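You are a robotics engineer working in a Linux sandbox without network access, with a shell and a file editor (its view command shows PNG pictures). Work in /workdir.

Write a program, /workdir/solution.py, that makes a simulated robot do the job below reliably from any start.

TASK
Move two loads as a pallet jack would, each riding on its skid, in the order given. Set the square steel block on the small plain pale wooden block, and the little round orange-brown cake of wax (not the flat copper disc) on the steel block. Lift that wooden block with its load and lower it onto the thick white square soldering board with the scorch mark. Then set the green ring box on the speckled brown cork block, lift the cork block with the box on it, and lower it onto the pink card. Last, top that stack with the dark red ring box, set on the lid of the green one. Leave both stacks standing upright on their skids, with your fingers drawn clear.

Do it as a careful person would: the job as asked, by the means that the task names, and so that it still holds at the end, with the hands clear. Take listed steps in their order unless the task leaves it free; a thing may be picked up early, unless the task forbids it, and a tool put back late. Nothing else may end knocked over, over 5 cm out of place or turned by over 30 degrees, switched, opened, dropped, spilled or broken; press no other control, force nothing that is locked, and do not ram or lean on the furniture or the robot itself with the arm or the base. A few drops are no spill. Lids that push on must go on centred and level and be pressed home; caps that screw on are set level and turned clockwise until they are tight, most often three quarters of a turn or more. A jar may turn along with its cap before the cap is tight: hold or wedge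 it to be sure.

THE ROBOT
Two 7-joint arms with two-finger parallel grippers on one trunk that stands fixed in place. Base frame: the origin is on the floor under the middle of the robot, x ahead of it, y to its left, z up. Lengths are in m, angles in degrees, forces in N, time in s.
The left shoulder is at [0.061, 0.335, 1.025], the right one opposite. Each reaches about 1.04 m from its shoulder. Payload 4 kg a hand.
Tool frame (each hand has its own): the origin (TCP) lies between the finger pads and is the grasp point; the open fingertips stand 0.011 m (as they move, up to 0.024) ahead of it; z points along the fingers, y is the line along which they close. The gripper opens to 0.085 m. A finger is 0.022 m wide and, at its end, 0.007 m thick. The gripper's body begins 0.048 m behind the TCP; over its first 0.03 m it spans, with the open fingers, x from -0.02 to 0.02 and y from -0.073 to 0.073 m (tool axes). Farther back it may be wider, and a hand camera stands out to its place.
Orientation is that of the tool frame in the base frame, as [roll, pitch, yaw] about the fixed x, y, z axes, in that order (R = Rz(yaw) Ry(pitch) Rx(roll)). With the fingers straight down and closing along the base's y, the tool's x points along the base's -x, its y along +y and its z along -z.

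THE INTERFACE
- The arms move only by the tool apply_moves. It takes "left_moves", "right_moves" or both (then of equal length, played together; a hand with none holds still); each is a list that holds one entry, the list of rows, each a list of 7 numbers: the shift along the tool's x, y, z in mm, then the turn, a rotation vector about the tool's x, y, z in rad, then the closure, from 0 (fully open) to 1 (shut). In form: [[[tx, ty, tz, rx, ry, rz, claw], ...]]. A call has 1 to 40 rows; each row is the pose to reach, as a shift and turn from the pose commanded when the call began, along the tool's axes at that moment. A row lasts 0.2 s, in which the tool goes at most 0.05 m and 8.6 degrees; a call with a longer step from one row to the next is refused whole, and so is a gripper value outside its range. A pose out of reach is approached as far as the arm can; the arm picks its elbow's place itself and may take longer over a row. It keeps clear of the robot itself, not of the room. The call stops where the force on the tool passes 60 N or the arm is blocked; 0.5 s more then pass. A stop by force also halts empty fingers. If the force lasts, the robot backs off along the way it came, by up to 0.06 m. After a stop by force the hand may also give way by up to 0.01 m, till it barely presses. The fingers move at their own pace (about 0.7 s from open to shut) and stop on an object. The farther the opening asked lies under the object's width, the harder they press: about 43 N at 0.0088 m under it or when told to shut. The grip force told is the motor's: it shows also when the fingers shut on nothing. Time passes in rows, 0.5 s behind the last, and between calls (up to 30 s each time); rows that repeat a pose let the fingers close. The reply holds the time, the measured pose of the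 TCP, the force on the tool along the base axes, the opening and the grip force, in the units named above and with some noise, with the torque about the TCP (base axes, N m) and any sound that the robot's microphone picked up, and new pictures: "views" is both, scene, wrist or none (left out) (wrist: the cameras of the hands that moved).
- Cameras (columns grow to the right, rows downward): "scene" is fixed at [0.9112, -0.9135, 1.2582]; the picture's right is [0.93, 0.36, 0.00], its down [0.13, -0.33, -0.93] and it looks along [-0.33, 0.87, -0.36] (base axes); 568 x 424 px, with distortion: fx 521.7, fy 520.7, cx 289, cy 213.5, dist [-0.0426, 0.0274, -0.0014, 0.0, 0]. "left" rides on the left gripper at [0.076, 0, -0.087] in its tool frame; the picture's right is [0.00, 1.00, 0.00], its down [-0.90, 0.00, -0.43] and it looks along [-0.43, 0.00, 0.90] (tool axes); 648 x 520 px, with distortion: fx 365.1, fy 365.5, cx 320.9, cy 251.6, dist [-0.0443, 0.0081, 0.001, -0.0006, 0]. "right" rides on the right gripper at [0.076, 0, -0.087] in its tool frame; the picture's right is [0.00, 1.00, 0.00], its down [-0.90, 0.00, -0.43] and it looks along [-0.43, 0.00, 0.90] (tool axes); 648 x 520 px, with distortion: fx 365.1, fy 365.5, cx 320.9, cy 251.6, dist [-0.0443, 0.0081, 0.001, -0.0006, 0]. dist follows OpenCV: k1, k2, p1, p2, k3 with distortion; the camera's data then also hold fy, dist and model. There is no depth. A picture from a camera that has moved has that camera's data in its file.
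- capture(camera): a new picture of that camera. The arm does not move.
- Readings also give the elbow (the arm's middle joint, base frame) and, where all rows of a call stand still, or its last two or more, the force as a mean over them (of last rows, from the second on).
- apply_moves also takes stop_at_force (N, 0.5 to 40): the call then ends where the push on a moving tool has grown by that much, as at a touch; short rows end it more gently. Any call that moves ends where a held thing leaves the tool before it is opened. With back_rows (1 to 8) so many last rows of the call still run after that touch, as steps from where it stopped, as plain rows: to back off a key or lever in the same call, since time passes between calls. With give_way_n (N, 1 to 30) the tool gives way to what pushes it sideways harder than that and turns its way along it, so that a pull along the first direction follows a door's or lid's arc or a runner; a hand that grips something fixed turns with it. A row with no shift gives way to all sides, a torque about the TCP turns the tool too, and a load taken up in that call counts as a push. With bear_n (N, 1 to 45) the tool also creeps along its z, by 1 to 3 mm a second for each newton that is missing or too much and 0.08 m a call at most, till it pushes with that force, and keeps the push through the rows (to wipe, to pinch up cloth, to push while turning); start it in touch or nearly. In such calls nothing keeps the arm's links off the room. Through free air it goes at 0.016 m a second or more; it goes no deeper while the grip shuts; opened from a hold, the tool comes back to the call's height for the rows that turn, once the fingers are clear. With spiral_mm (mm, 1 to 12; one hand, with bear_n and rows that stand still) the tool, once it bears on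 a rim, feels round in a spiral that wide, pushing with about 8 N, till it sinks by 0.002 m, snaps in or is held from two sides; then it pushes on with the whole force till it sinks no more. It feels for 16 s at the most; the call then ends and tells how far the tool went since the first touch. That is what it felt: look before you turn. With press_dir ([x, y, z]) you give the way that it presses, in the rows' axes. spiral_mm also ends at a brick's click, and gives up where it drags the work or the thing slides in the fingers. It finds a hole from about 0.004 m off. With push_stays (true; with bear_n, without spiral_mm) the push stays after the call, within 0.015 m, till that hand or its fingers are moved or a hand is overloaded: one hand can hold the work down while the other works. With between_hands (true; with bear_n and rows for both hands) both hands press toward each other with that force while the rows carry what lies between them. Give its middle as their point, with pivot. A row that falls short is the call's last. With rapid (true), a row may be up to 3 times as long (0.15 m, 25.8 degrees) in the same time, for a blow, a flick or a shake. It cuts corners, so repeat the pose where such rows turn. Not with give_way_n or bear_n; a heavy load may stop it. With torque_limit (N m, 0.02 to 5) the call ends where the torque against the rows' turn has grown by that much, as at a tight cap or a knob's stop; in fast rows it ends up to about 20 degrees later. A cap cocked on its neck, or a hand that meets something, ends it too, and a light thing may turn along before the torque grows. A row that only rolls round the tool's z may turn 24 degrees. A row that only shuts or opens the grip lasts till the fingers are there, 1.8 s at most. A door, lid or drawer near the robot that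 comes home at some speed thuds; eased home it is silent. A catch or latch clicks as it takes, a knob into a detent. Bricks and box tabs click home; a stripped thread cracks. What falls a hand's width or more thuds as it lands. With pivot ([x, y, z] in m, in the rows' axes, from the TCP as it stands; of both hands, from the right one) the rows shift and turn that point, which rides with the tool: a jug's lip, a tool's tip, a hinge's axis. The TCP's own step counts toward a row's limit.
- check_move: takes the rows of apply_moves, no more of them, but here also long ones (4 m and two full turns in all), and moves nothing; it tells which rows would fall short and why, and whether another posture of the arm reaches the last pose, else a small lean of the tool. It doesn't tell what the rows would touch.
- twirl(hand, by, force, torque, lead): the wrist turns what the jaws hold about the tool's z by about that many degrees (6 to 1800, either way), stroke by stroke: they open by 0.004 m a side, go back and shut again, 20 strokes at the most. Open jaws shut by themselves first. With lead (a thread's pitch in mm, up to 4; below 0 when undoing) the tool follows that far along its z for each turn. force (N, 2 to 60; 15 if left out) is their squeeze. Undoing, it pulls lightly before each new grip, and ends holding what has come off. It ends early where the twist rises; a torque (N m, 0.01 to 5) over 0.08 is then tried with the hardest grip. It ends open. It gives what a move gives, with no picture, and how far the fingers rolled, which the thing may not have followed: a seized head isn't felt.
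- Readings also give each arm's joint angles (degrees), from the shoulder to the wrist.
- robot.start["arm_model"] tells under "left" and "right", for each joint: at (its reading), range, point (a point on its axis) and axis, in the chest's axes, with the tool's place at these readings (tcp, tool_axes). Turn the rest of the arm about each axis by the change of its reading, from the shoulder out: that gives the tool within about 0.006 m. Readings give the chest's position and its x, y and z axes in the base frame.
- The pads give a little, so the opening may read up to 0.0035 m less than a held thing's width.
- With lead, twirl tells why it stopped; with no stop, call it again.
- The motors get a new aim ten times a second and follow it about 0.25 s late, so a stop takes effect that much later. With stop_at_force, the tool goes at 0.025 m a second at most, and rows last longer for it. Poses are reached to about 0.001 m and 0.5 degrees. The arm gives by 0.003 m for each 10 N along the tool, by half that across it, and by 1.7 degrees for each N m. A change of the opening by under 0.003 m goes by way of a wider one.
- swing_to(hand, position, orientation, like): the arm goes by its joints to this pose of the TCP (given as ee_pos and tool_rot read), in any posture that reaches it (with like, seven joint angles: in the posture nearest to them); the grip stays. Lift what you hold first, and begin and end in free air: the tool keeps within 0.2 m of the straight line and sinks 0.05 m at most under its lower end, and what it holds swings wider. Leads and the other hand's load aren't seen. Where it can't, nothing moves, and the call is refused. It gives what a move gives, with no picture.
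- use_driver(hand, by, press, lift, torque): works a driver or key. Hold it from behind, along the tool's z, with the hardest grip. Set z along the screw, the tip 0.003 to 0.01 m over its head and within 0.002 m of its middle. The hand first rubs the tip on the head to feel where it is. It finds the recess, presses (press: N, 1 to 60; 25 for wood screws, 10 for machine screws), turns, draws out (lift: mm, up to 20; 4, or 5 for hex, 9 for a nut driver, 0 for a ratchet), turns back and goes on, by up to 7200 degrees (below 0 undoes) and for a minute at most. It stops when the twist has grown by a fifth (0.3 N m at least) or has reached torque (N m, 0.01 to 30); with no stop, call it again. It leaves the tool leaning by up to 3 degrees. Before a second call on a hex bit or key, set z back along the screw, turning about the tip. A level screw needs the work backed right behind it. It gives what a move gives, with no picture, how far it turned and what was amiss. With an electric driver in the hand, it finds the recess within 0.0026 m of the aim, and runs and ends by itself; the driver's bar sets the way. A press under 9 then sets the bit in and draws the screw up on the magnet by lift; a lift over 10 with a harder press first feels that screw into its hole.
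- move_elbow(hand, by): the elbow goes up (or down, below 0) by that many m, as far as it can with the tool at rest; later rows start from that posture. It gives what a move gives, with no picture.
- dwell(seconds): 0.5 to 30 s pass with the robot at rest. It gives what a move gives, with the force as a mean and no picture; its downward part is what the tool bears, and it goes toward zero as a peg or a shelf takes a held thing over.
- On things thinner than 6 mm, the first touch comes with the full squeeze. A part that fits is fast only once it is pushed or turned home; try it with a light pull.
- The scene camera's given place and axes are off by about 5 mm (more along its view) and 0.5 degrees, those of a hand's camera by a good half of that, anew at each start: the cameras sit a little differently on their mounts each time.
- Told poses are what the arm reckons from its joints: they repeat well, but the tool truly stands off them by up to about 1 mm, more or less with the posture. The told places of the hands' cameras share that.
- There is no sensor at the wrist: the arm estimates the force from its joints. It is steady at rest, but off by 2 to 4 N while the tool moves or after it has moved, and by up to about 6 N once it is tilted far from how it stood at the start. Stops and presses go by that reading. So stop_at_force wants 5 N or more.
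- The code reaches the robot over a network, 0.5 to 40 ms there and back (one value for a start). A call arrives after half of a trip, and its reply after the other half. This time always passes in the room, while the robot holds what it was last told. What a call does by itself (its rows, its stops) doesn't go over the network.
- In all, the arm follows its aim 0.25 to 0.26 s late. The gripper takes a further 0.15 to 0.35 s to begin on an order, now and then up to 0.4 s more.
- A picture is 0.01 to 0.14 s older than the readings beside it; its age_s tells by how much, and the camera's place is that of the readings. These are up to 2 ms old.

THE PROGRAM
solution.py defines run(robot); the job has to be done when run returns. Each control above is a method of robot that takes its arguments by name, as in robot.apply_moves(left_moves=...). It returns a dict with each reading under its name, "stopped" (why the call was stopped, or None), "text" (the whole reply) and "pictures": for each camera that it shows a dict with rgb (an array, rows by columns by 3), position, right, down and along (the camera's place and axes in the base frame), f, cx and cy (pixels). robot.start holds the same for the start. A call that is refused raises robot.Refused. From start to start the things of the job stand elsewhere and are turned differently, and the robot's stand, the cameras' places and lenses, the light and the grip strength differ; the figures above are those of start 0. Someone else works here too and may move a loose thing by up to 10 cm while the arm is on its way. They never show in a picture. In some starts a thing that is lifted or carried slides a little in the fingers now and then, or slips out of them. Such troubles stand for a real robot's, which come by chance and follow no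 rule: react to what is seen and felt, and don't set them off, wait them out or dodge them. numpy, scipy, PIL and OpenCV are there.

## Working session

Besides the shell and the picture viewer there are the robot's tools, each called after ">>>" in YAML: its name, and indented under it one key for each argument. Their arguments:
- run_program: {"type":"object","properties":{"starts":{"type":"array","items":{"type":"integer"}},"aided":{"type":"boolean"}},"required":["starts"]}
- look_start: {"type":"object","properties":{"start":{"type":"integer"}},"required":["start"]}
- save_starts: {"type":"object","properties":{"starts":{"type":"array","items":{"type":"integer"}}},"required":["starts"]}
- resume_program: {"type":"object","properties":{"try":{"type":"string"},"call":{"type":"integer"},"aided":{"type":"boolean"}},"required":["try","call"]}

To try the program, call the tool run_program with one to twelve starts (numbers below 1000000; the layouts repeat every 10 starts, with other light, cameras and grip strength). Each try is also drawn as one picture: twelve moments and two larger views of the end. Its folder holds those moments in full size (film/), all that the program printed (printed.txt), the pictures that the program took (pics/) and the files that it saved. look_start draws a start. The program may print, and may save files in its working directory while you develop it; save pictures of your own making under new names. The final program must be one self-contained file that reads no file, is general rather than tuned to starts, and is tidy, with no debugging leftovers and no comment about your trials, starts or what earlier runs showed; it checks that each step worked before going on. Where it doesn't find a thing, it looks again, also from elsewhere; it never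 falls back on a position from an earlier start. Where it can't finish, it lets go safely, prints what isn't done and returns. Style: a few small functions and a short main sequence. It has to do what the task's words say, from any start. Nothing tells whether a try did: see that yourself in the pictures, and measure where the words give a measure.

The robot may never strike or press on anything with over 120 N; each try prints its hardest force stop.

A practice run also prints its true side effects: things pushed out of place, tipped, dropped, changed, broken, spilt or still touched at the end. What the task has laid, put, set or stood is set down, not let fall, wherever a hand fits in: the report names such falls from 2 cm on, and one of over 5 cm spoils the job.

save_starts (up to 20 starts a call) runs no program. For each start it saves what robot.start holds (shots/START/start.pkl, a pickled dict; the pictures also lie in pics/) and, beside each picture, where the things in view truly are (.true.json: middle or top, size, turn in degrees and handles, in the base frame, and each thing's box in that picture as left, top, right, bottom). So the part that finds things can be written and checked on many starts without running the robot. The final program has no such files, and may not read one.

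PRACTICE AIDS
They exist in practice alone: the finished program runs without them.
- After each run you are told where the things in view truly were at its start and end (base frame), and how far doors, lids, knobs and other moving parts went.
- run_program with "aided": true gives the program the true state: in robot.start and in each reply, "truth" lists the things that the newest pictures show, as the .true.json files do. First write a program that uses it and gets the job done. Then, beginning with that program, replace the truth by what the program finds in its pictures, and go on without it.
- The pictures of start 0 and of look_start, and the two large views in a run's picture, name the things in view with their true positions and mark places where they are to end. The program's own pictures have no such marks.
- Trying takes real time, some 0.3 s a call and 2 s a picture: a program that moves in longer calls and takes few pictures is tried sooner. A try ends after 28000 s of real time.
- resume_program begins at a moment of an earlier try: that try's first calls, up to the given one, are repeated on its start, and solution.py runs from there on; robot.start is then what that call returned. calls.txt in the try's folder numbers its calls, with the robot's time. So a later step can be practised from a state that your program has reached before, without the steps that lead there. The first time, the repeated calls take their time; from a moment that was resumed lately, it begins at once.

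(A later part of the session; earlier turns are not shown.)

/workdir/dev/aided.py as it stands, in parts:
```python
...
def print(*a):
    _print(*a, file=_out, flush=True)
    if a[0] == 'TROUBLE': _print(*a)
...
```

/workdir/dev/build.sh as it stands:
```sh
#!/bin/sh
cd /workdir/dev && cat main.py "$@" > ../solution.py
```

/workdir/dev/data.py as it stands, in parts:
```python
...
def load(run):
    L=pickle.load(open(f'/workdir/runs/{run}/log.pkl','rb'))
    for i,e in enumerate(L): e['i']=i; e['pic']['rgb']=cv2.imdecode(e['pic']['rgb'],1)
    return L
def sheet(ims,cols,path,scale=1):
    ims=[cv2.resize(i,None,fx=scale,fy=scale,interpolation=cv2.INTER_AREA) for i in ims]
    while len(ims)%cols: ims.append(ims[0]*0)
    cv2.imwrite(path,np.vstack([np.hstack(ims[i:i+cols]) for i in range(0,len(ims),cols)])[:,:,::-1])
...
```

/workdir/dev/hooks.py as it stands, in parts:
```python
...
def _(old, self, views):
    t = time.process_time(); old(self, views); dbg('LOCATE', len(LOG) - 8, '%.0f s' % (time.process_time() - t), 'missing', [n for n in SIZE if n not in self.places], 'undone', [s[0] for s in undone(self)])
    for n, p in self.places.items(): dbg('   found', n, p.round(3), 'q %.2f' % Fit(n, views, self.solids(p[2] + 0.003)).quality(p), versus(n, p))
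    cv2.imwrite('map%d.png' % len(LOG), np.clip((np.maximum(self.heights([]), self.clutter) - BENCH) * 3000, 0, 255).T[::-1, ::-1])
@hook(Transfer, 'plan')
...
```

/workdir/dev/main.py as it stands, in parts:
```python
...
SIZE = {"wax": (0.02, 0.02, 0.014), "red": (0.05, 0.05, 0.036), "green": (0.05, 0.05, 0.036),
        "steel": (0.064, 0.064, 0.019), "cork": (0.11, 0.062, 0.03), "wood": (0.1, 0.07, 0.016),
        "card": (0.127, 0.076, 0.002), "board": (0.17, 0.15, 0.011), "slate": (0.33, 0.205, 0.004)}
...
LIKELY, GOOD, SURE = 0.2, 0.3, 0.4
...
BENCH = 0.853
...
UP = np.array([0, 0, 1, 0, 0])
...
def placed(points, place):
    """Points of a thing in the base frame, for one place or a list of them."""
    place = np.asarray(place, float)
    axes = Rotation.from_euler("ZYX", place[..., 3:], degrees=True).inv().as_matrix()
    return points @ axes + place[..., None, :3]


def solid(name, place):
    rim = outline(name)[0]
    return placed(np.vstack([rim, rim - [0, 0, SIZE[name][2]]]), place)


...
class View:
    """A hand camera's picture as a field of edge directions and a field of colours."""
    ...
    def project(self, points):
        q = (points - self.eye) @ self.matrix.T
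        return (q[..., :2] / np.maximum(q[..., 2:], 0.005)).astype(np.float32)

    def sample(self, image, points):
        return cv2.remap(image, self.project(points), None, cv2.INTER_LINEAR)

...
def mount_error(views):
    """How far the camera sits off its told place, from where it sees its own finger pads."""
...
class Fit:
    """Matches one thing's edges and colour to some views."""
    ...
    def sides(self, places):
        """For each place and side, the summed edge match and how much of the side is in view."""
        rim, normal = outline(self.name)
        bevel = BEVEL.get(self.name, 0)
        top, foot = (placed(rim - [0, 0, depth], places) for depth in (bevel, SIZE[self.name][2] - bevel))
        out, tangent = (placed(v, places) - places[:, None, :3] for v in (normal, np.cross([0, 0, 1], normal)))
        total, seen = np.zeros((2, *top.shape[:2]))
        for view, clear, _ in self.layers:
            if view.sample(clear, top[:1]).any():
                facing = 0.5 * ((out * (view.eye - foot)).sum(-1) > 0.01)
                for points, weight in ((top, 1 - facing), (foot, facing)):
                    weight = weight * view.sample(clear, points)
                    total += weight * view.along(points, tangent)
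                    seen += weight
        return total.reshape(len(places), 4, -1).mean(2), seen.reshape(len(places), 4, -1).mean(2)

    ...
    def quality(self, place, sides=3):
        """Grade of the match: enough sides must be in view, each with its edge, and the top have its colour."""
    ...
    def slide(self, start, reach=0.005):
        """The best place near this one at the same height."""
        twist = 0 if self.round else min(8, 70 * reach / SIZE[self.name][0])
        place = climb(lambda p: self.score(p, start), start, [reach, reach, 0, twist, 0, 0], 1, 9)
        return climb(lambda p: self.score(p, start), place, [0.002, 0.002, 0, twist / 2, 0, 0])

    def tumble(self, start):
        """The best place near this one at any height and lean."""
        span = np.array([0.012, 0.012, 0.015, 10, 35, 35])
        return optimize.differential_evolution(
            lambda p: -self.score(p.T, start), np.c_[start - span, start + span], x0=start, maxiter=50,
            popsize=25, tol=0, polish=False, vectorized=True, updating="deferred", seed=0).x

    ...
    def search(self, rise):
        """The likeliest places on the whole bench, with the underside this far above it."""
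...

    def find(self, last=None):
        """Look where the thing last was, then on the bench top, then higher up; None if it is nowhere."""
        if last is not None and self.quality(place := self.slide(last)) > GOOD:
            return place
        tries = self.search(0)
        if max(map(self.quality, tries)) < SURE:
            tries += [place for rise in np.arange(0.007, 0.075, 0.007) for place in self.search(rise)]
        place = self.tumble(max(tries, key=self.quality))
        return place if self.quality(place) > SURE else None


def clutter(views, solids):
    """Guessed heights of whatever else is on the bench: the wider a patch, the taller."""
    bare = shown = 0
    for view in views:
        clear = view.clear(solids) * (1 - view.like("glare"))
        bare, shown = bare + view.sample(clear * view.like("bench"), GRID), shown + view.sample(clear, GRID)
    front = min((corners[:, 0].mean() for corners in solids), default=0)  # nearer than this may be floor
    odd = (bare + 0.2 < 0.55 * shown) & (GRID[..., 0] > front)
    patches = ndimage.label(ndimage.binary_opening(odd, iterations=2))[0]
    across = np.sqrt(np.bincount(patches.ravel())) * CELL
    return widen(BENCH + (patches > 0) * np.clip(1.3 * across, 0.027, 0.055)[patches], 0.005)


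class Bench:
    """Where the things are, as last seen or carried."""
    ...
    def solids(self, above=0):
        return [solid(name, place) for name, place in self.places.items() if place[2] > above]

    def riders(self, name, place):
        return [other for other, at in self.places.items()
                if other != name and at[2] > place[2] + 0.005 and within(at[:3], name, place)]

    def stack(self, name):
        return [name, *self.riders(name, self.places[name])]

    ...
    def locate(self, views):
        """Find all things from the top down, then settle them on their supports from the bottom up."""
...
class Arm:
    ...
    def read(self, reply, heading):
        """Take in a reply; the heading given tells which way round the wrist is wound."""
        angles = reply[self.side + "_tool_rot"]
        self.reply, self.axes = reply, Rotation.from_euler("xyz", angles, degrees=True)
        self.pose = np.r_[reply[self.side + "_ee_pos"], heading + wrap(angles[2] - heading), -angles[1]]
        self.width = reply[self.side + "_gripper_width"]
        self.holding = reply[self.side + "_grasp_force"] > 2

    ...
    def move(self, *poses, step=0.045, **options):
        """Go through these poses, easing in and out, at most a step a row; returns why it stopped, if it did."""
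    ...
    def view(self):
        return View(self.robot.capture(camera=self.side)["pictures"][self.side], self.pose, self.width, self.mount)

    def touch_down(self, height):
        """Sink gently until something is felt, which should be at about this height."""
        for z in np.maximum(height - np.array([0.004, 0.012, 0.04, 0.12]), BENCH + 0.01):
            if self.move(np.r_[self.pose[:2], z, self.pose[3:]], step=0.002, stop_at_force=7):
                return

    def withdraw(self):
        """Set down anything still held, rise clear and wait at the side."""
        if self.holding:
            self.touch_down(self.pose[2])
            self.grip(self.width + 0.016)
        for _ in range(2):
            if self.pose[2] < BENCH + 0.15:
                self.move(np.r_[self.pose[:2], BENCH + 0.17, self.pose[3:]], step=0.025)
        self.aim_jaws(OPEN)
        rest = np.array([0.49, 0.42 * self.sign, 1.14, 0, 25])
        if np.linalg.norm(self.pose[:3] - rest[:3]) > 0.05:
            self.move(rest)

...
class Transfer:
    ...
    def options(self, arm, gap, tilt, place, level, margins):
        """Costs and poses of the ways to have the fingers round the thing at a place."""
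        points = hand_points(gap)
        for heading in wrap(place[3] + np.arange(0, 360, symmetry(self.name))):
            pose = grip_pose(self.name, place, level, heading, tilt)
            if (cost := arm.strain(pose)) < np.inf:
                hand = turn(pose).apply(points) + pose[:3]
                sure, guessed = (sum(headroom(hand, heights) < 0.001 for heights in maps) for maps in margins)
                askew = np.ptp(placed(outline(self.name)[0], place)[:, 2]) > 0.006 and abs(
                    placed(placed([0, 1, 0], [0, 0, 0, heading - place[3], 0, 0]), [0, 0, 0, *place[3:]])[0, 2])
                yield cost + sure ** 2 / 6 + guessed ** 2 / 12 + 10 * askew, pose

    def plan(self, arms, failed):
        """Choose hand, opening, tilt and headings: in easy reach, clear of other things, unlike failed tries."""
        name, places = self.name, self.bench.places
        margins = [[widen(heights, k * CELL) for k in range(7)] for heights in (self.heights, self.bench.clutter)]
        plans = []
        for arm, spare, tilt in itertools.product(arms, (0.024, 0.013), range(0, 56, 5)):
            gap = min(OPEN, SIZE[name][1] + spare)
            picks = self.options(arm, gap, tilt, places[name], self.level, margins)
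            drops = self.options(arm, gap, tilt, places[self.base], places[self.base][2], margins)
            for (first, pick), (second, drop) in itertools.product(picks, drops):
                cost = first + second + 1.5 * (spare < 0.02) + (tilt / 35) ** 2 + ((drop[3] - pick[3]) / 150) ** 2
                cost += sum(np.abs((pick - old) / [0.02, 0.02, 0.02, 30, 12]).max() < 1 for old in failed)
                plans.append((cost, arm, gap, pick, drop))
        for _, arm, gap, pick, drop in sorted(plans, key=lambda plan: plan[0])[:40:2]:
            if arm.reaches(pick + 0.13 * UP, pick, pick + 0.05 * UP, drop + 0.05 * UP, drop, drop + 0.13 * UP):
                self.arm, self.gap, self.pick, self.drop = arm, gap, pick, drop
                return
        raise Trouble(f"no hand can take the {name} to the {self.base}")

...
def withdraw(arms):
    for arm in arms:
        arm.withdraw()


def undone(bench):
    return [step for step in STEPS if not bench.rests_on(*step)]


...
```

```bash
cd /workdir/dev && sed -n 345,375p main.py; cd /workdir/runs/008_start20; sed -n 200,242p debug.txt
```

```text
    def rests_on(self, name, base):
        if name not in self.places or base not in self.places:
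            return False
        place, under = self.places[name], self.places[base]
        return (abs(place[2] - SIZE[name][2] - under[2]) < 0.006
                and within(solid(name, place), base, under, min(0.006, SIZE[name][1] / 8)))

    def heights(self, without):
        heights = GRID[..., 2]
        for name in self.places.keys() - without:
            corners = solid(name, self.places[name])
            top = cv2.fillConvexPoly(0 * heights, cv2.convexHull(cells(corners)), corners[:, 2].max())
            heights = np.maximum(heights, top)
        return heights

    def locate(self, views):
        """Find all things from the top down, then settle them on their supports from the bottom up."""
        last, self.places, fits = self.places, {}, {}
        for name in SIZE:
            fits[name] = Fit(name, views, self.solids())
            place = fits[name].find(last.get(name))
            if place is not None:
                self.places[name] = place
            elif name in last and self.riders(name, last[name]):
                self.places[name] = last[name]
        for name, place in reversed(self.places.items()):
            fit = fits[name]
            flat = fit.slide(np.r_[place[:2], self.support(name) + SIZE[name][2], place[3], 0, 0], 0.003)
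            if abs(flat[2] - place[2]) < 0.006 or fit.quality(flat) > 0.75 * fit.quality(place):
                self.places[name] = flat
 333.4   grade 61 green 0.68 upd err [-0.8 -0.8  0. ] 0
 337.9    move r [ 0.488 -0.419  1.141 -0.2   25.1  ] off [-2.5  1.4  1.3] F [2.4, 1.7, 0.4] w 0.0851 0.1   
 337.9 PLAN ['cork', 'green'] card right 0.085 [ 0.595  0.031  0.889 21.641 20.   ] [ 0.776 -0.306  0.891 -2.507 20.   ]
 342.3    move r [ 0.595  0.031  1.019 21.6   19.9  ] off [ 0.2  0.3 -0.6] F [-1.1, 0.9, 2.9] w 0.0851 0.1   
 342.3   grade 62 green 0.67 upd err [-0.9 -0.8  0. ] 1
 343.7    move r [ 0.595  0.031  0.966 21.6   19.9  ] off [-0.4  0.3  0.4] F [-0.9, -0.8, 2.9] w 0.0851 0.2   
 343.7   grade 63 cork 0.42  err [-1.5  1.8  0. ] -1
 343.7   grade 63 green 0.67  err [-0.9 -0.8  0. ] 1
 348.4    move r [ 0.595  0.03   0.889 21.8   20.1  ] off [ 0.  -0.3 -0.2] F [1.4, -0.3, 3.3] w 0.0851 0.0   
 348.4   grade 64 cork 0.48  err [-1.5  1.8  0. ] -1
 348.4   grade 64 green 0.46  err [-0.9 -0.8  0. ] 1
 348.4    grip 0.0500 0.0622 31.0 [0.1, -0.5, 2.1]
 351.9    move r [ 0.595  0.031  0.921 21.8   20.1  ] off [ 0.3 -0.1 -0.1] F [0.0, -0.4, 0.1] w 0.0622 31.3   
 357.8    move r [ 0.775 -0.307  0.921 -2.6   20.   ] off [-1.2 -1.1  0. ] F [-0.5, 1.2, 0.2] w 0.0622 31.0 zmax 0.940  
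 359.4    move r [ 0.776 -0.305  0.91  -2.5   20.   ] off [-0.6  0.6  0.2] F [1.2, 2.5, 0.3] w 0.0622 30.5   
 361.9    move r [ 0.775 -0.305  0.904 -2.5   20.   ] off [-0.1  0.1 16.9] F [-0.1, -0.7, 1.2] w 0.0622 30.6  stopped in row 10 (right hand): the force on the tool changed by as much as 
 361.9    grip 0.0853 0.0851 0.0 [0.3, -1.8, 0.3]
 365.1    move r [ 0.776 -0.306  0.967 -2.5   20.   ] off [0.  0.1 0. ] F [1.8, 1.8, 0.1] w 0.0851 0.0   
 366.4    move r [ 0.777 -0.305  1.022 -2.4   19.9  ] off [0.9 0.4 0.2] F [-0.6, 1.1, -0.5] w 0.0851 0.1   
 366.4   grade 66 green 0.60 upd err [-1.5 -0.2  0. ] 1
 369.8    move r [ 0.489 -0.419  1.139 -0.1   25.2  ] off [-1.2  1.4 -1.1] F [1.6, 2.0, 0.6] w 0.0851 0.0   
 369.8 PLAN ['red'] green right 0.074 [ 0.612 -0.462  0.885 68.47  25.   ] [ 0.773 -0.303  0.953 -3.382 25.   ]
 374.0    move r [ 0.611 -0.462  1.014 68.2   25.1  ] off [-0.5 -0.4 -0.3] F [-1.1, 1.8, 2.6] w 0.0851 0.1   
 374.0   grade 67 red 0.73 upd err [ 0.1 -1.3  0. ] -0
 375.6    move r [ 0.614 -0.462  0.931 69.    24.9  ] off [ 0.2  0.1 -0. ] F [-0.2, -0.6, 2.6] w 0.0744 0.2   
 375.6   grade 68 red 0.71  err [ 0.1 -1.3  0. ] -0
 378.8    move r [ 0.614 -0.462  0.885 68.5   24.9  ] off [0.5 0.1 0.1] F [-0.6, -0.6, 2.1] w 0.0744 0.0   
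 378.8   grade 69 red 0.55  err [ 0.1 -1.3  0. ] -0
 378.8    grip 0.0440 0.05 29.0 [0.0, 0.0, 3.9]
 383.4    move r [ 0.614 -0.462  0.932 68.5   24.9  ] off [-0.  -0.1 -0. ] F [-1.3, 0.0, -0.1] w 0.05 29.4   
 387.7    move r [ 0.772 -0.302  0.974 -3.3   25.   ] off [-0.9  0.9  0.9] F [1.6, -0.5, 1.2] w 0.05 29.9 zmax 0.973  
 388.9    move r [ 0.774 -0.303  0.971 -3.5   25.2  ] off [ 0.3 -0.4  0.5] F [-0.5, 1.3, 0.4] w 0.05 29.8   
 392.8    move r [ 0.774 -0.303  0.953 -3.5   25.2  ] off [0.  0.3 3.9] F [-0.6, 3.8, 2.4] w 0.05 29.7  stopped in row 17 (right hand): the force on the tool changed by as much as 
 392.8    grip 0.0740 0.0736 0.1 [-0.5, 2.9, 2.1]
 395.6    move r [ 0.773 -0.303  0.999 -3.1   24.7  ] off [-0.2 -0.2  0.6] F [0.7, 0.5, -0.1] w 0.074 0.1   
 397.1    move r [ 0.773 -0.304  1.082 -3.6   24.8  ] off [-0.  -0.5 -0.5] F [0.9, 2.2, 1.2] w 0.0847 0.1   
 397.1   grade 71 red 0.64  err [-1.5  0.8  0. ] 1
 397.1   grade 72 red 0.60 upd err [-1.7  0.1  0. ] -0
 400.4    move r [ 0.49  -0.419  1.139  0.3   25.5  ] off [ 0.1  0.6 -1.2] F [1.4, 1.8, 1.1] w 0.0847 0.1   
 403.1    move l [ 0.516  0.165  1.14  -0.    25.   ] off [ 0.5 -0.4  0.1] F [-1.2, 3.1, -0.4] w 0.0851 0.1   
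 405.3    move l [ 0.685  0.166  1.14   0.1   25.   ] off [0.3 1.1 0.1] F [-2.8, 0.8, 0.1] w 0.0851 0.0   
 408.2    move l [ 0.684  0.445  1.142  0.    25.   ] off [-0.8 -0.4  1.5] F [-0.6, 2.3, 0.1] w 0.0851 0.1   
 410.4    move l [ 0.515  0.445  1.139  0.    25.   ] off [-0.2  0.3 -0.7] F [-0.9, 2.1, 1.3] w 0.0851 0.1   
```

```bash
cd /workdir/runs/008_start20; grep -n "" calls.txt | sed -n 190,205p | cut -c1-400; cat printed.txt | head -20; cd ..; grep -h "stopped in row" 00[567]*/debug.txt | cut -c1-260 | head -5; ls 007_start20
```

```text
190:190 363.2 s apply_moves
191:191 365.1 s apply_moves
192:192 366.4 s apply_moves
193:193 366.4 s capture
194:194 369.8 s apply_moves
195:195 369.9 s check_move
196:196 374.0 s apply_moves
197:197 374.0 s capture
198:198 375.6 s apply_moves
199:199 375.6 s capture
200:200 378.8 s apply_moves
201:201 378.8 s capture
202:202 380.9 s apply_moves
203:203 383.4 s apply_moves
204:204 387.7 s apply_moves
205:205 387.7 s capture
[ WARN:0@59.287] global loadsave.cpp:1063 imwrite_ Unsupported depth image for selected encoder is fallbacked to CV_8U.
Looking again: the right hand did not arrive: stopped in row 10 (right hand): the held thing left the tool; the commanded pose is now the measured one.
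Looking again: the wood is not in the fingers.
Looking again: the green is not as it should be.
Both stacks stand in place.
  128.6 right None err [0.  0.2 2.3] -0.4 0.1 F [-1.1, -2.3, -3.3] w 0.0698 25.0 stopped in row 14 (right hand): the force on the tool changed by as much as was asked; the commanded pose now lies on the row's line, as far along as the tool got []
  57.6 left None err [0.1 0.3 2.4] -0.2 0.1 F [-0.4, 1.2, -3.6] w 0.0639 26.6 stopped in row 14 (left hand): the force on the tool changed by as much as was asked; the commanded pose now lies on the row's line, as far along as the tool got []
  180.3 right None err [ 0.3 -0.3  2.4] 0.2 -0.2 F [0.1, -2.5, 3.3] w 0.0619 26.5 stopped in row 14 (right hand): the force on the tool changed by as much as was asked; the commanded pose now lies on the row's line, as far along as the tool got []
  58.3 left over wood err [ 0.4  1.3 -0.1] 0.3 0.1 F [0.0, -0.6, 0.4] w 0.0525 0.0 stopped in row 11 (left hand): the held thing left the tool; the commanded pose is now the measured one []
  75.3 left lifted steel err [ 0.  -0.1  0.5] 0.1 -0.0 F [-0.6, -1.4, -0.4] w 0.0525 0.0 stopped in row 8 (left hand): the held thing left the tool; the commanded pose is now the measured one []
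calls.txt
debug.txt
film
film.png
log.pkl
pics
printed.txt
solution.py
```

```bash
cd /workdir/dev && python - <<'E'
import re
s=open('main.py').read()
old=s[s.index("    def touch_down(self, height):"):s.index("    def withdraw(self):")]
new='''    def touch_down(self, height):
        """Sink gently until something is felt at this height, or twice at some other."""
        goal = height - 0.004
        for _ in range(12):
            low = np.r_[self.pose[:2], max(goal, BENCH + 0.01), self.pose[3:]]
            if not self.move(low, step=0.002, stop_at_force=7):
                goal -= 0.015
            elif abs(self.pose[2] - height) < 0.003 or not self.holding:
                return
            else:
                height = self.pose[2]
                self.move(self.pose + 0.005 * UP)

'''
s=s.replace(old,new)
old=s[s.index("                askew = np.ptp("):s.index("    def plan(self")]
new='''                closing = placed([0, 1, 0], [0, 0, 0, heading, 0, 0])[0]
                askew = abs(closing @ placed([0, 0, 1], [0, 0, 0, *place[3:]])[0])
                yield cost + sure ** 2 / 6 + guessed ** 2 / 12 + 10 * askew, pose

'''
s=s.replace(old,new)
open('main.py','w').write(s)
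h=open('hooks.py').read()
h=h.replace("0, 255).T[::-1, ::-1])","0, 255).astype(np.uint8).T[::-1, ::-1])")
open('hooks.py','w').write(h)
E
./build.sh; python -c "
import sys; sys.path.insert(0,'/workdir'); import solution as s, numpy as np
print(s.placed([0,1,0],[0,0,0,30,0,0]), s.placed([0,0,1],[0,0,0,30,10,0]))"
```

```text
[[-0.5        0.8660254  0.       ]] [[0.15038373 0.08682409 0.98480775]]
```

>>> run_program:
  starts: [40,41]

```text
start 40: the program ran to its end; ended at 818 s after 428 calls; force stops 0; side effects: none; picture: runs/009_start40/film.png
truly, at the start (base frame, m): steel bench block middle [0.587, 0.345, 0.862], turned 95.0 degrees; wooden block middle [0.591, 0.185, 0.861], turned -126.0 degrees; beeswax cake middle [0.822, 0.195, 0.86], turned -64.0 degrees; steel bench block top [0.587, 0.345, 0.872], turned 87.0 degrees; soldering board top [0.801, -0.065, 0.868], turned -90.0 degrees; ring box middle [0.6, -0.149, 0.865], turned 140.0 degrees; sanding block middle [0.599, 0.03, 0.868], turned 23.0 degrees; index card middle [0.78, -0.305, 0.854], turned -3.0 degrees; ring box middle [0.615, -0.457, 0.865], turned 159.0 degrees; green ring box lid middle [0.6, -0.149, 0.885], turned to -0.0 degrees (shut 0.0, open 95.0); copper blank middle [0.62, -0.41, 0.854], turned -90.0 degrees; red ring box lid middle [0.615, -0.457, 0.885], turned to -0.0 degrees (shut 0.0, open 95.0)
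truly, at the end (base frame, m): steel bench block middle [0.803, -0.064, 0.893], turned -4.0 degrees; wooden block middle [0.803, -0.064, 0.876], turned 176.0 degrees; beeswax cake middle [0.803, -0.064, 0.91], turned -128.0 degrees; steel bench block top [0.803, -0.064, 0.903], turned -12.0 degrees; soldering board top [0.801, -0.065, 0.868], turned -90.0 degrees; ring box middle [0.791, -0.287, 0.897], turned 85.0 degrees; sanding block middle [0.789, -0.289, 0.87], turned -3.0 degrees; index card middle [0.781, -0.303, 0.854], turned -2.0 degrees; ring box middle [0.791, -0.288, 0.933], turned 89.0 degrees; green ring box lid middle [0.791, -0.287, 0.917], turned to -0.0 degrees (shut 0.0, open 95.0); copper blank middle [0.62, -0.41, 0.854], turned -90.0 degrees; copper tongs middle [0.591, -0.645, 0.858], turned -90.0 degrees; tongs leg middle [0.61, -0.639, 0.858], turned to -0.0 degrees (shut 0.0, open 10.0); red ring box lid middle [0.791, -0.288, 0.953], turned to -0.0 degrees (shut 0.0, open 95.0); quench bowl middle [0.81, -0.44, 0.878], turned -90.0 degrees; bottle cap middle [0.75, -0.705, 0.979], turned -90.0 degrees
truly, parts that move: green ring box lid turns from 0 (shut) to 95 (open) degrees: -0 at the start, -0 to -0 on the way, -0 at the end; red ring box lid turns from 0 (shut) to 95 (open) degrees: -0 at the start, -0 to -0 on the way, -0 at the end; tongs leg turns from 0 (shut) to 10 (open) degrees: -0 at the start, -0 to -0 on the way, -0 at the end; findings box catch turns from 0 (shut) to 80 (open) degrees: -0 at the start, -0 to -0 on the way, -0 at the end; findings box lid turns from 0 (shut) to 100 (open) degrees: -0 at the start, -0 to -0 on the way, -0 at the end; igniter button slides from 0 (shut) to 5 (open) mm: -0 at the start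, -0 to -0 on the way, -0 at the end
Looking again: the right hand did not arrive: stopped in row 18 (right hand): the force on the tool changed by as much as was asked; the commanded pose now lies on the row's line, as far along as the tool got.
Looking again: the green is not in the fingers.
Looking again: the right hand did not arrive: stopped in row 20 (right hand): the force on the tool changed by as much as was asked; the commanded pose now lies on the row's line, as far along as the tool got.
Looking again: the green is not in the fingers.
Looking again: the green is not in the fingers.
Looking again: the right hand did not arrive: stopped in row 19 (right hand): the force on the tool changed by as much as was asked; the commanded pose now lies on the row's line, as far along as the tool got.
Looking again: the green is not in the fingers.
Looking again: the green is not in the fingers.
Looking again: the right hand did not arrive: stopped in row 20 (right hand): the force on the tool changed by as much as was asked; the commanded pose now lies on the row's line, as far along as the tool got.
Looking again: the green is not in the fingers.
Looking again: the right hand did not arrive: stopped in row 20 (right hand): the force on the tool changed by as much as was asked; the commanded pose now lies on the row's line, as far along as the tool got.
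Not done: green onto cork, red onto green

start 41: the program ran to its end; ended at 281 s after 151 calls; force stops 0; side effects: none; picture: runs/009_start41/film.png
truly, at the start (base frame, m): steel bench block middle [0.542, 0.421, 0.862], turned 130.0 degrees; wooden block middle [0.671, 0.286, 0.861], turned -16.0 degrees; beeswax cake middle [0.825, 0.117, 0.86], turned -161.0 degrees; steel bench block top [0.542, 0.421, 0.872], turned 122.0 degrees; soldering board top [0.751, -0.065, 0.868], turned -90.0 degrees; ring box middle [0.653, -0.371, 0.865], turned 14.0 degrees; sanding block middle [0.53, 0.128, 0.868], turned 82.0 degrees; index card middle [0.553, -0.13, 0.854], turned -26.0 degrees; ring box middle [0.641, -0.508, 0.865], turned 85.0 degrees; green ring box lid middle [0.653, -0.371, 0.885], turned to -0.0 degrees (shut 0.0, open 95.0); copper blank middle [0.57, -0.41, 0.854], turned -90.0 degrees; red ring box lid middle [0.641, -0.508, 0.885], turned to -0.0 degrees (shut 0.0, open 95.0); quench bowl middle [0.76, -0.44, 0.878], turned -90.0 degrees; slate tile middle [0.742, -0.078, 0.855], turned -96.0 degrees; soldering board middle [0.751, -0.065, 0.862], turned -94.0 degrees; small cup middle [0.736, 0.132, 0.866], turned -90.0 degrees
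truly, at the end (base frame, m): steel bench block middle [0.75, -0.065, 0.893], turned 87.0 degrees; wooden block middle [0.752, -0.065, 0.876], turned -4.0 degrees; beeswax cake middle [0.75, -0.064, 0.91], turned -151.0 degrees; steel bench block top [0.75, -0.065, 0.903], turned 79.0 degrees; soldering board top [0.751, -0.065, 0.868], turned -90.0 degrees; ring box middle [0.55, -0.129, 0.897], turned 154.0 degrees; sanding block middle [0.552, -0.13, 0.87], turned 153.0 degrees; index card middle [0.553, -0.13, 0.854], turned -26.0 degrees; ring box middle [0.55, -0.128, 0.933], turned 64.0 degrees; green ring box lid middle [0.55, -0.129, 0.917], turned to -0.0 degrees (shut 0.0, open 95.0); copper blank middle [0.57, -0.41, 0.854], turned -90.0 degrees; copper tongs middle [0.541, -0.645, 0.858], turned -90.0 degrees; tongs leg middle [0.56, -0.639, 0.858], turned to -0.0 degrees (shut 0.0, open 10.0); bottle cap middle [0.7, -0.705, 0.979], turned -90.0 degrees; quench bowl middle [0.76, -0.44, 0.878], turned -90.0 degrees; red ring box lid middle [0.55, -0.128, 0.953], turned to -0.0 degrees (shut 0.0, open 95.0)
truly, parts that move: green ring box lid turns from 0 (shut) to 95 (open) degrees: -0 at the start, -0 to -0 on the way, -0 at the end; red ring box lid turns from 0 (shut) to 95 (open) degrees: -0 at the start, -0 to -0 on the way, -0 at the end; tongs leg turns from 0 (shut) to 10 (open) degrees: -0 at the start, -0 to -0 on the way, -0 at the end; findings box catch turns from 0 (shut) to 80 (open) degrees: -0 at the start, -0 to -0 on the way, -0 at the end; igniter button slides from 0 (shut) to 5 (open) mm: -0 at the start, -0 to -0 on the way, -0 at the end; findings box lid turns from 0 (shut) to 100 (open) degrees: -0 at the start, -0 to -0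 on the way, -0 at the end
Both stacks stand in place.
```

View /workdir/runs/009_start40/film.png

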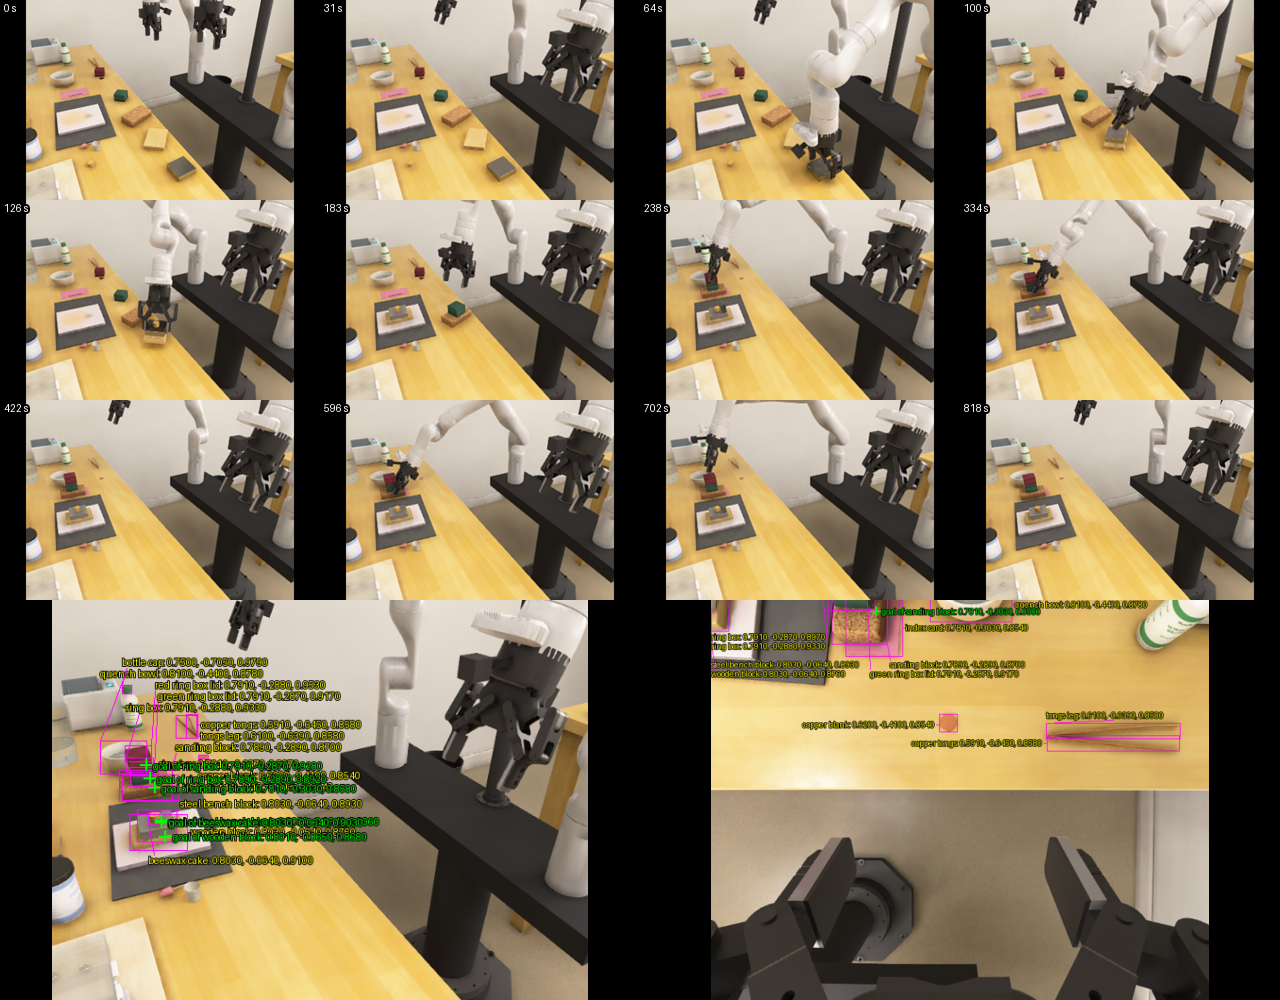

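```bash
cd /workdir/runs/009_start40; ls pics | wc -l; ls pics | head -120 | tr '\n' ' '; awk '{print $1,$2,$4}' calls.txt | awk '$3=="capture"{printf "%s:%s ",$1,$2} $3=="check_move"{printf "\nPLAN%s ",$1}' | head -20
```

```text
318
000_left.json 000_left.png 000_right.json 000_right.png 000_scene.json 000_scene.png 010_left.json 010_left.png 013_left.json 013_left.png 015_left.json 015_left.png 018_left.json 018_left.png 020_right.json 020_right.png 023_right.json 023_right.png 025_right.json 025_right.png 028_right.json 028_right.png 032_left.json 032_left.png 034_left.json 034_left.png 037_left.json 037_left.png 042_left.json 042_left.png 049_left.json 049_left.png 054_left.json 054_left.png 057_left.json 057_left.png 059_left.json 059_left.png 064_left.json 064_left.png 072_left.json 072_left.png 077_right.json 077_right.png 080_right.json 080_right.png 082_right.json 082_right.png 087_right.json 087_right.png 094_right.json 094_right.png 099_right.json 099_right.png 101_right.json 101_right.png 104_right.json 104_right.png 108_right.json 108_right.png 117_right.json 117_right.png 118_right.json 118_right.png 123_right.json 123_right.png 125_right.json 125_right.png 127_right.json 127_right.png 132_right.json 132_right.png 140_right.json 140_right.png 144_right.json 144_right.png 146_right.json 146_right.png 149_right.json 149_right.png 153_right.json 153_right.png 161_right.json 161_right.png 162_right.json 162_right.png 166_left.json 166_left.png 168_left.json 168_left.png 170_left.json 170_left.png 172_left.json 172_left.png 174_right.json 174_right.png 176_right.json 176_right.png 179_right.json 179_right.png 181_right.json 181_right.png 185_right.json 185_right.png 187_right.json 187_right.png 193_left.json 193_left.png 195_left.json 195_left.png 197_left.json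 197_left.png 199_left.json 199_left.png 201_right.json 201_right.png 203_right.json 203_right.png 206_right.json 206_right.png 6:23.5 8:25.7 10:28.7 12:30.9 14:34.4 16:36.6 18:39.6 20:41.8 
PLAN21 23:60.1 25:62.0 27:64.3 31:70.7 37:80.2 
PLAN39 41:87.6 43:89.4 45:91.5 49:98.9 55:108.8 
PLAN57 59:117.2 61:118.8 63:122.7 67:131.3 73:141.5 
PLAN75 77:149.4 79:151.0 81:154.2 85:161.6 92:173.9 93:173.9 
PLAN95 97:182.8 99:184.2 101:188.8 105:198.0 112:211.0 
PLAN114 116:218.6 118:220.2 120:223.4 124:232.7 131:245.3 132:245.4 135:251.6 137:253.7 139:256.7 141:258.9 143:262.2 145:264.5 147:267.4 149:269.6 
PLAN150 152:283.9 154:285.2 159:299.1 161:301.3 163:304.3 165:306.5 167:310.3 169:312.5 171:315.5 173:317.7 
PLAN174 176:323.3 178:324.5 180:330.6 188:345.7 190:347.9 192:350.9 194:353.1 196:356.8 198:359.0 200:362.0 202:364.1 
PLAN203 205:378.2 207:379.4 212:393.5 214:395.7 216:398.7 218:400.9 220:404.3 222:406.5 224:409.5 226:411.6 
PLAN227 229:425.7 231:426.9 233:433.2 240:447.1 242:449.2 244:452.2 246:454.4 248:458.2 250:460.4 252:463.4 254:465.6 
PLAN255 257:480.3 259:481.5 261:487.9 269:506.4 271:508.6 273:511.6 275:513.8 277:517.3 279:519.5 281:522.5 283:524.7 
PLAN284 286:539.1 288:540.3 293:554.2 295:556.4 297:559.4 299:561.6 301:565.1 303:567.3 305:570.3 307:572.5 
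PLAN308 310:586.7 312:587.9 314:594.3 322:610.0 324:612.2 326:615.2 328:617.4 330:621.1 332:623.3 334:626.3 336:628.5 
PLAN337 339:642.6 341:643.9 343:649.9 351:668.9 353:671.1 355:674.1 357:676.3 359:679.8 361:682.0 363:685.0 365:687.2 
PLAN366 368:701.2 370:702.4 375:716.1 377:718.3 379:721.3 381:723.5 383:726.8 385:729.0 387:732.0 389:734.2 
PLAN390 
PLAN391 393:749.6 395:750.8 397:757.2 405:772.8 407:775.0 409:778.0 411:780.2 413:783.9 415:786.1 417:789.1 419:791.3 
PLAN420 
PLAN421 423:805.8 425:807.0 
```

```bash
cd /workdir/runs/009_start40; cat pics/166_left.json; cd /workdir/dev; cat common.py data.py t4.py
```

```text
{"position": [0.5496, 0.1642, 1.2501], "right": [-0.0031, -1.0, -0.0034], "down": [-0.9999, 0.0031, 0.0136], "along": [-0.0136, 0.0035, -0.9999], "f": 365.1, "cx": 320.9, "cy": 251.6, "fy": 365.5, "dist": [-0.0443, 0.0081, 0.001, -0.0006, 0], "model": "radial", "age_s": 0.087}from data import *
import main
from main import *
import time,sys,os,collections
np.set_printoptions(suppress=True,precision=2,linewidth=200)
RUNS=['005_start0']+['006_start%d'%s for s in range(1,10)]+['007_start%d'%s for s in range(20,32)]
def pose_of(e): return np.r_[e['pos'],e['rpy'][2],-e['rpy'][1]]
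def mkview(e,off=np.zeros(3)): return View(e['pic'],pose_of(e),e['width'],off)
def tp(n,t): return np.array([t[0],t[1],t[2]+SIZE[n][2],t[3],0,0])
def err(n,p,t): return np.r_[(p[:3]-t[:3])*1000,wrap(p[3]-t[3],symmetry(n)) if n!='wax' else 0]
def offsets(L): return {s:mount_error([mkview(L[i]) for i in idx]) for s,idx in (('left',range(4)),('right',range(4,8)))}
if not os.path.exists('off2.pkl'): pickle.dump({r:offsets(load(r)) for r in RUNS},open('off2.pkl','wb'))
OFF=pickle.load(open('off2.pkl','rb'))
def covers(m,W): return [solid(k,p) for k,p in W.items() if k!=m and p[2]>W[m][2]+0.003]
import pickle,glob,cv2,numpy as np
def load(run):
    L=pickle.load(open(f'/workdir/runs/{run}/log.pkl','rb'))
    for i,e in enumerate(L): e['i']=i; e['pic']['rgb']=cv2.imdecode(e['pic']['rgb'],1)
    return L
def sheet(ims,cols,path,scale=1):
    ims=[cv2.resize(i,None,fx=scale,fy=scale,interpolation=cv2.INTER_AREA) for i in ims]
    while len(ims)%cols: ims.append(ims[0]*0)
    cv2.imwrite(path,np.vstack([np.hstack(ims[i:i+cols]) for i in range(0,len(ims),cols)])[:,:,::-1])
def label(im,t):
    im=im.copy(); cv2.putText(im,t,(8,30),0,0.9,(0,0,255),2); return im
from common import *
ims=[]
for run in RUNS[int(sys.argv[1])::4]:
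    L=load(run); off=OFF[run]; t=time.time()
    vs=[mkview(e,off[e['side']]) for e in L[:8]]
    b=Bench(); b.locate(vs)
    print(run,round(time.time()-t),[n for n in SIZE if n not in b.places],np.array([np.abs(err(n,p,tp(n,L[7]['all'][n]))) for n,p in b.places.items() if n!='slate']).max(0),b.places.get('slate'),[n for n,p in b.places.items() if p[4:].any()])
    ims.append(np.dstack([np.clip((b.heights([]) - BENCH) * 4000, 0, 255).T[::-1, ::-1].astype(np.uint8)]*3))
sheet(ims,2,'g%s.png'%sys.argv[1],1.5)
```

```bash
cd /workdir/dev; cat > pics.py <<'E'
from common import *
import json
def entries(run):
    out=[]
    for f in sorted(glob.glob(f'/workdir/runs/{run}/pics/*.json')):
        n,side=os.path.basename(f)[:-5].split('_')
        if n=='000' or side=='scene' or 'true' in side: continue
        p=json.load(open(f)); p['rgb']=cv2.imread(f[:-5]+'.png')[:,:,::-1].copy()
        r,d,a=(np.array(p[k]) for k in ('right','down','along')); s,c=0.4316,0.9021
        x=-c*d-s*a; z=-s*d+c*a; R=Rotation.from_matrix(np.c_[x,r,z]); ang=R.as_euler('xyz',degrees=True)
        pos=np.array(p['position'])-R.apply([0.076,0,-0.087])
        out.append(dict(n=int(n),side=side,pic=p,pose=np.r_[pos,ang[2],-ang[1]],width=0.0851))
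    return out
def sviews(E):
    vs=[]
    for own in (E[:4],E[4:8]):
        m=mount_error([View(e['pic'],e['pose'],e['width'],np.zeros(3)) for e in own]); vs+=[View(e['pic'],e['pose'],e['width'],m) for e in own]
    return vs
def show(b,vs):
    for n,p in b.places.items(): print('  ',n,p.round(3).tolist(),'q %.2f'%Fit(n,vs,b.solids(p[2]+0.003)).quality(p))
E
cat > t6.py <<'E'
from pics import *
E=entries('009_start40'); print(E[0]['pose'])
b=Bench(); vs=sviews(E); b.locate(vs); show(b,vs)
k=[e['n'] for e in E].index(166)
P=b.places
P['wood']=np.array([.802,-.064,.884,176,0,0]);P['steel']=np.array([.802,-.064,.903,-4,0,0]);P['wax']=np.array([.802,-.064,.917,0,0,0])
P['cork']=np.array([.781,-.303,.885,-3,0,0]);P['green']=np.array([.781,-.303,.921,-3,0,0]);P['red']=np.array([.781,-.303,.957,-3,0,0])
vs=sviews(E[k:k+8]); b.locate(vs); show(b,vs); print(undone(b))
ims=[]
for e,v in zip(E[k+4:k+8],vs[4:]):
    K=np.array([[e['pic']['f'],0,e['pic']['cx']],[0,e['pic']['fy'],e['pic']['cy']],[0,0,1]])
    im=cv2.undistort(e['pic']['rgb'],K,np.array(e['pic']['dist'],float))
    c=v.project(np.array([[[.781,-.303,.9]]]))[0,0]
    im=cv2.resize(im,None,fx=3,fy=3,interpolation=cv2.INTER_CUBIC)
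    for n in ('green','red'):
        for q in v.project(solid(n,b.places[n])[None])[0]: cv2.circle(im,(int(q[0]*3+1),int(q[1]*3+1)),1,(0,255,0) if n=='green' else (255,0,0),-1)
    ims.append(cv2.getRectSubPix(im,(520,520),(float(c[0]*3),float(c[1]*3))))
sheet(ims,2,'a.png')
E
python t6.py
```

```text
[ 0.49  0.14  1.14 -0.12 25.16]
   wax [0.824, 0.195, 0.867, -0.092, 0.0, 0.0] q 0.68
   red [0.616, -0.457, 0.889, 68.907, 0.0, 0.0] q 0.59
   green [0.601, -0.149, 0.889, 50.233, 0.0, 0.0] q 0.52
   steel [0.589, 0.345, 0.872, 5.059, 0.0, 0.0] q 0.62
   cork [0.6, 0.031, 0.883, 22.691, 0.0, 0.0] q 0.57
   wood [0.593, 0.185, 0.869, 53.293, 0.0, 0.0] q 0.57
   card [0.782, -0.305, 0.855, 177.392, 0.0, 0.0] q 0.76
   board [0.802, -0.065, 0.868, 175.913, 0.0, 0.0] q 0.68
   slate [0.794, -0.078, 0.857, 84.438, 0.0, 0.0] q 0.73
   wax [0.805, -0.064, 0.917, 0.0, 0.0, 0.0] q 1.18
   red [0.782, -0.302, 0.957, -2.781, 0.0, 0.0] q 0.48
   green [0.782, -0.302, 0.921, -3.262, 0.0, 0.0] q 0.00
   steel [0.804, -0.063, 0.903, -4.615, 0.0, 0.0] q 0.52
   cork [0.785, -0.303, 0.885, -2.98, 0.0, 0.0] q 0.61
   wood [0.805, -0.063, 0.884, 176.744, 0.0, 0.0] q 0.46
   card [0.782, -0.304, 0.855, 177.616, 0.0, 0.0] q 0.48
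   board [0.802, -0.065, 0.868, 175.913, 0.0, 0.0] q 0.70
   slate [0.794, -0.078, 0.857, 84.418, 0.0, 0.0] q 0.74
[]
```

View /workdir/dev/a.png

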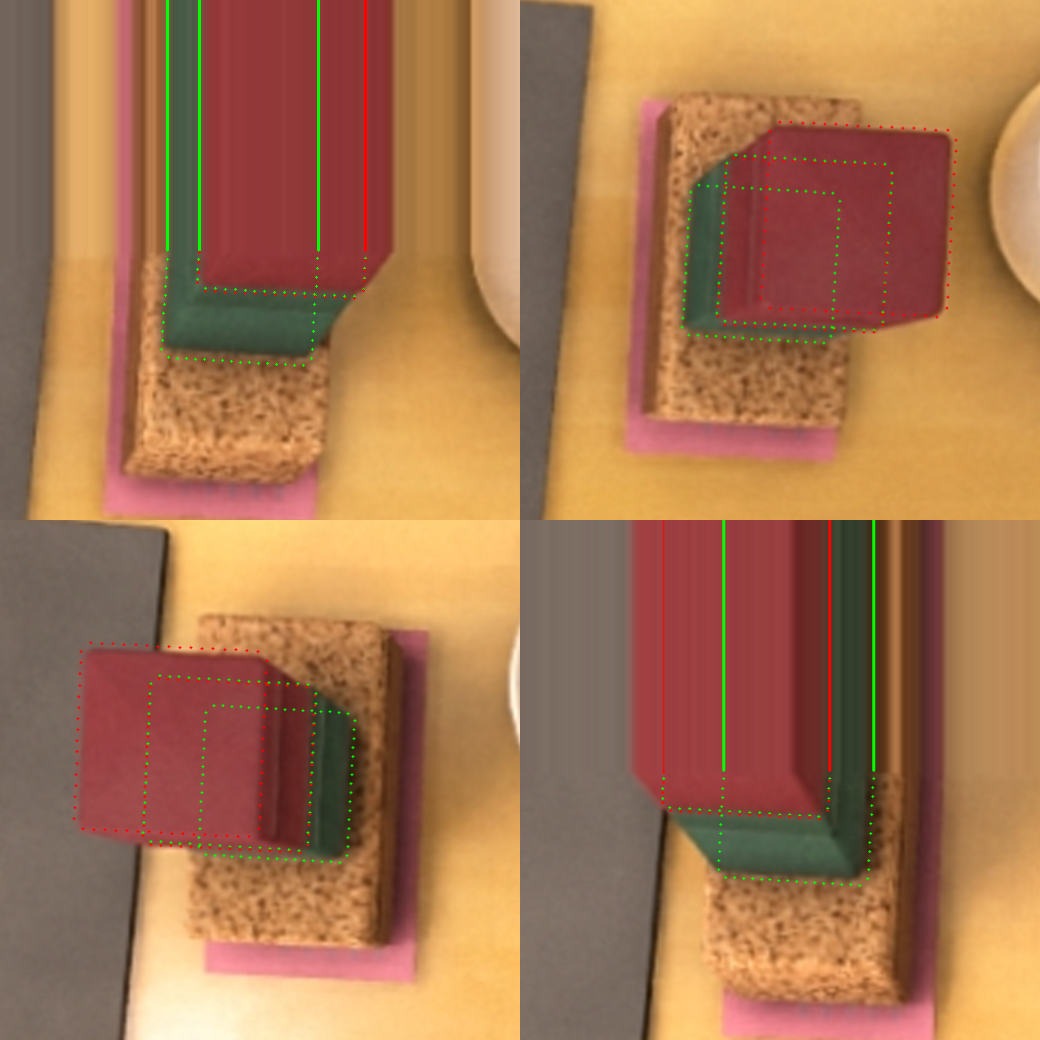

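```bash
cd /workdir/dev; cat >> t6.py <<'E'
f=Fit('green',vs,b.solids(0.925)); print(f.sides(b.places['green'][None]))
for v in vs[4:]:
    f1=Fit('green',[v],b.solids(0.925)); print(f1.sides(b.places['green'][None]))
tries=[p for rise in np.arange(0,0.075,0.007) for p in f.search(rise)]
for p in sorted(tries,key=f.quality)[-4:]: print(p.round(3).tolist(),f.quality(p), f.tumble(p).round(3).tolist(), f.quality(f.tumble(p)))
E
python t6.py | tail -9
```

```text
(array([[0., 0., 0., 0.]]), array([[0., 0., 0., 0.]]))
(array([[0., 0., 0., 0.]]), array([[0., 0., 0., 0.]]))
(array([[0., 0., 0., 0.]]), array([[0., 0., 0., 0.]]))
(array([[0., 0., 0., 0.]]), array([[0., 0., 0., 0.]]))
(array([[0., 0., 0., 0.]]), array([[0., 0., 0., 0.]]))
[0.784, -0.302, 0.889, -2.625, 0.0, 0.0] 0.16700246945062466 [0.784, -0.301, 0.89, -3.084, -3.669, -2.469] 0.2440078356134404
[0.785, -0.295, 0.917, -0.656, 0.0, 0.0] 0.17061674105965136 [0.784, -0.295, 0.916, -1.109, -6.99, -1.903] 0.19285034563660497
[0.785, -0.299, 0.903, 87.188, 0.0, 0.0] 0.19637890664627883 [0.785, -0.296, 0.911, 86.082, 20.406, -1.127] 0.263542576897576
[0.785, -0.3, 0.896, -1.312, 0.0, 0.0] 0.24600776127796814 [0.785, -0.301, 0.89, -3.017, -3.746, -2.714] 0.25054811063576127
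```

```bash
cd /workdir/dev && python - <<'E'
s=open('main.py').read()
s=s.replace("            if view.sample(clear, top[:1]).any():","            if view.sample(clear, np.array([top[0], foot[0]])).any():")
old=s[s.index("    def find(self, last=None):"):s.index("def clutter(")]
new='''    def find(self, last, bears):
        """Look where the thing last was, then all over, favouring a place that bears a load; None if in vain."""
        def worth(place):
            return self.quality(place) + 0.25 * bears(self.name, place)

        tries = [] if last is None else [self.slide(last)]
        if tries and self.quality(tries[0]) > GOOD:
            return tries[0]
        tries += self.search(0)
        if max(map(self.quality, tries)) < SURE:
            tries += [place for rise in np.arange(0.007, 0.075, 0.007) for place in self.search(rise)]
        place = self.tumble(max(tries, key=worth))
        return place if worth(place) > SURE else None


'''
s=s.replace(old,new)
s=s.replace('''    def stack(self, name):''','''    def bears(self, name, place):
        return any(abs(self.places[other][2] - SIZE[other][2] - place[2]) < 0.006
                   for other in self.riders(name, place))

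    def stack(self, name):''')
s=s.replace("fits[name].find(last.get(name))","fits[name].find(last.get(name), self.bears)")
s=s.replace("elif name in last and self.riders(name, last[name]):","elif name in last and self.bears(name, last[name]):")
open('main.py','w').write(s)
E
cat > t6.py <<'E'
from pics import *
for run,ns in (('009_start40',(166,193)),):
    E=entries(run)
    for n in ns:
        k=[e['n'] for e in E].index(n); b=Bench(); vs=sviews(E[k:k+8]); t=time.time(); b.locate(vs); show(b,vs); print(undone(b),time.time()-t)
E
python t6.py; ./build.sh hooks.py
```

```text
   wax [0.805, -0.063, 0.913, 0.309, 0.0, 0.0] q 0.80
   red [0.781, -0.301, 0.958, -2.688, -0.695, -1.886] q 0.54
   steel [0.806, -0.066, 0.899, 85.664, 0.0, 0.0] q 0.29
   cork [0.805, -0.073, 0.88, 175.269, -1.147, 0.99] q 0.39
   board [0.802, -0.065, 0.868, 175.892, 0.0, 0.0] q 0.69
   slate [0.794, -0.078, 0.857, 84.444, 0.0, 0.0] q 0.74
[('steel', 'wood'), ('wood', 'board'), ('green', 'cork'), ('cork', 'card'), ('red', 'green')] 74.69756770133972
   wax [0.804, -0.064, 0.92, -0.604, 0.0, 0.0] q 1.00
   red [0.782, -0.301, 0.959, -2.291, 1.102, -0.805] q 0.60
   steel [0.803, -0.063, 0.906, 85.054, 0.0, 0.0] q 0.45
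   cork [0.803, -0.055, 0.887, 177.508, 0.0, 0.0] q 0.25
   board [0.803, -0.065, 0.868, 175.789, 0.0, 0.0] q 0.68
   slate [0.794, -0.078, 0.857, 84.413, 0.0, 0.0] q 0.70
[('steel', 'wood'), ('wood', 'board'), ('green', 'cork'), ('cork', 'card'), ('red', 'green')] 76.00648474693298
```

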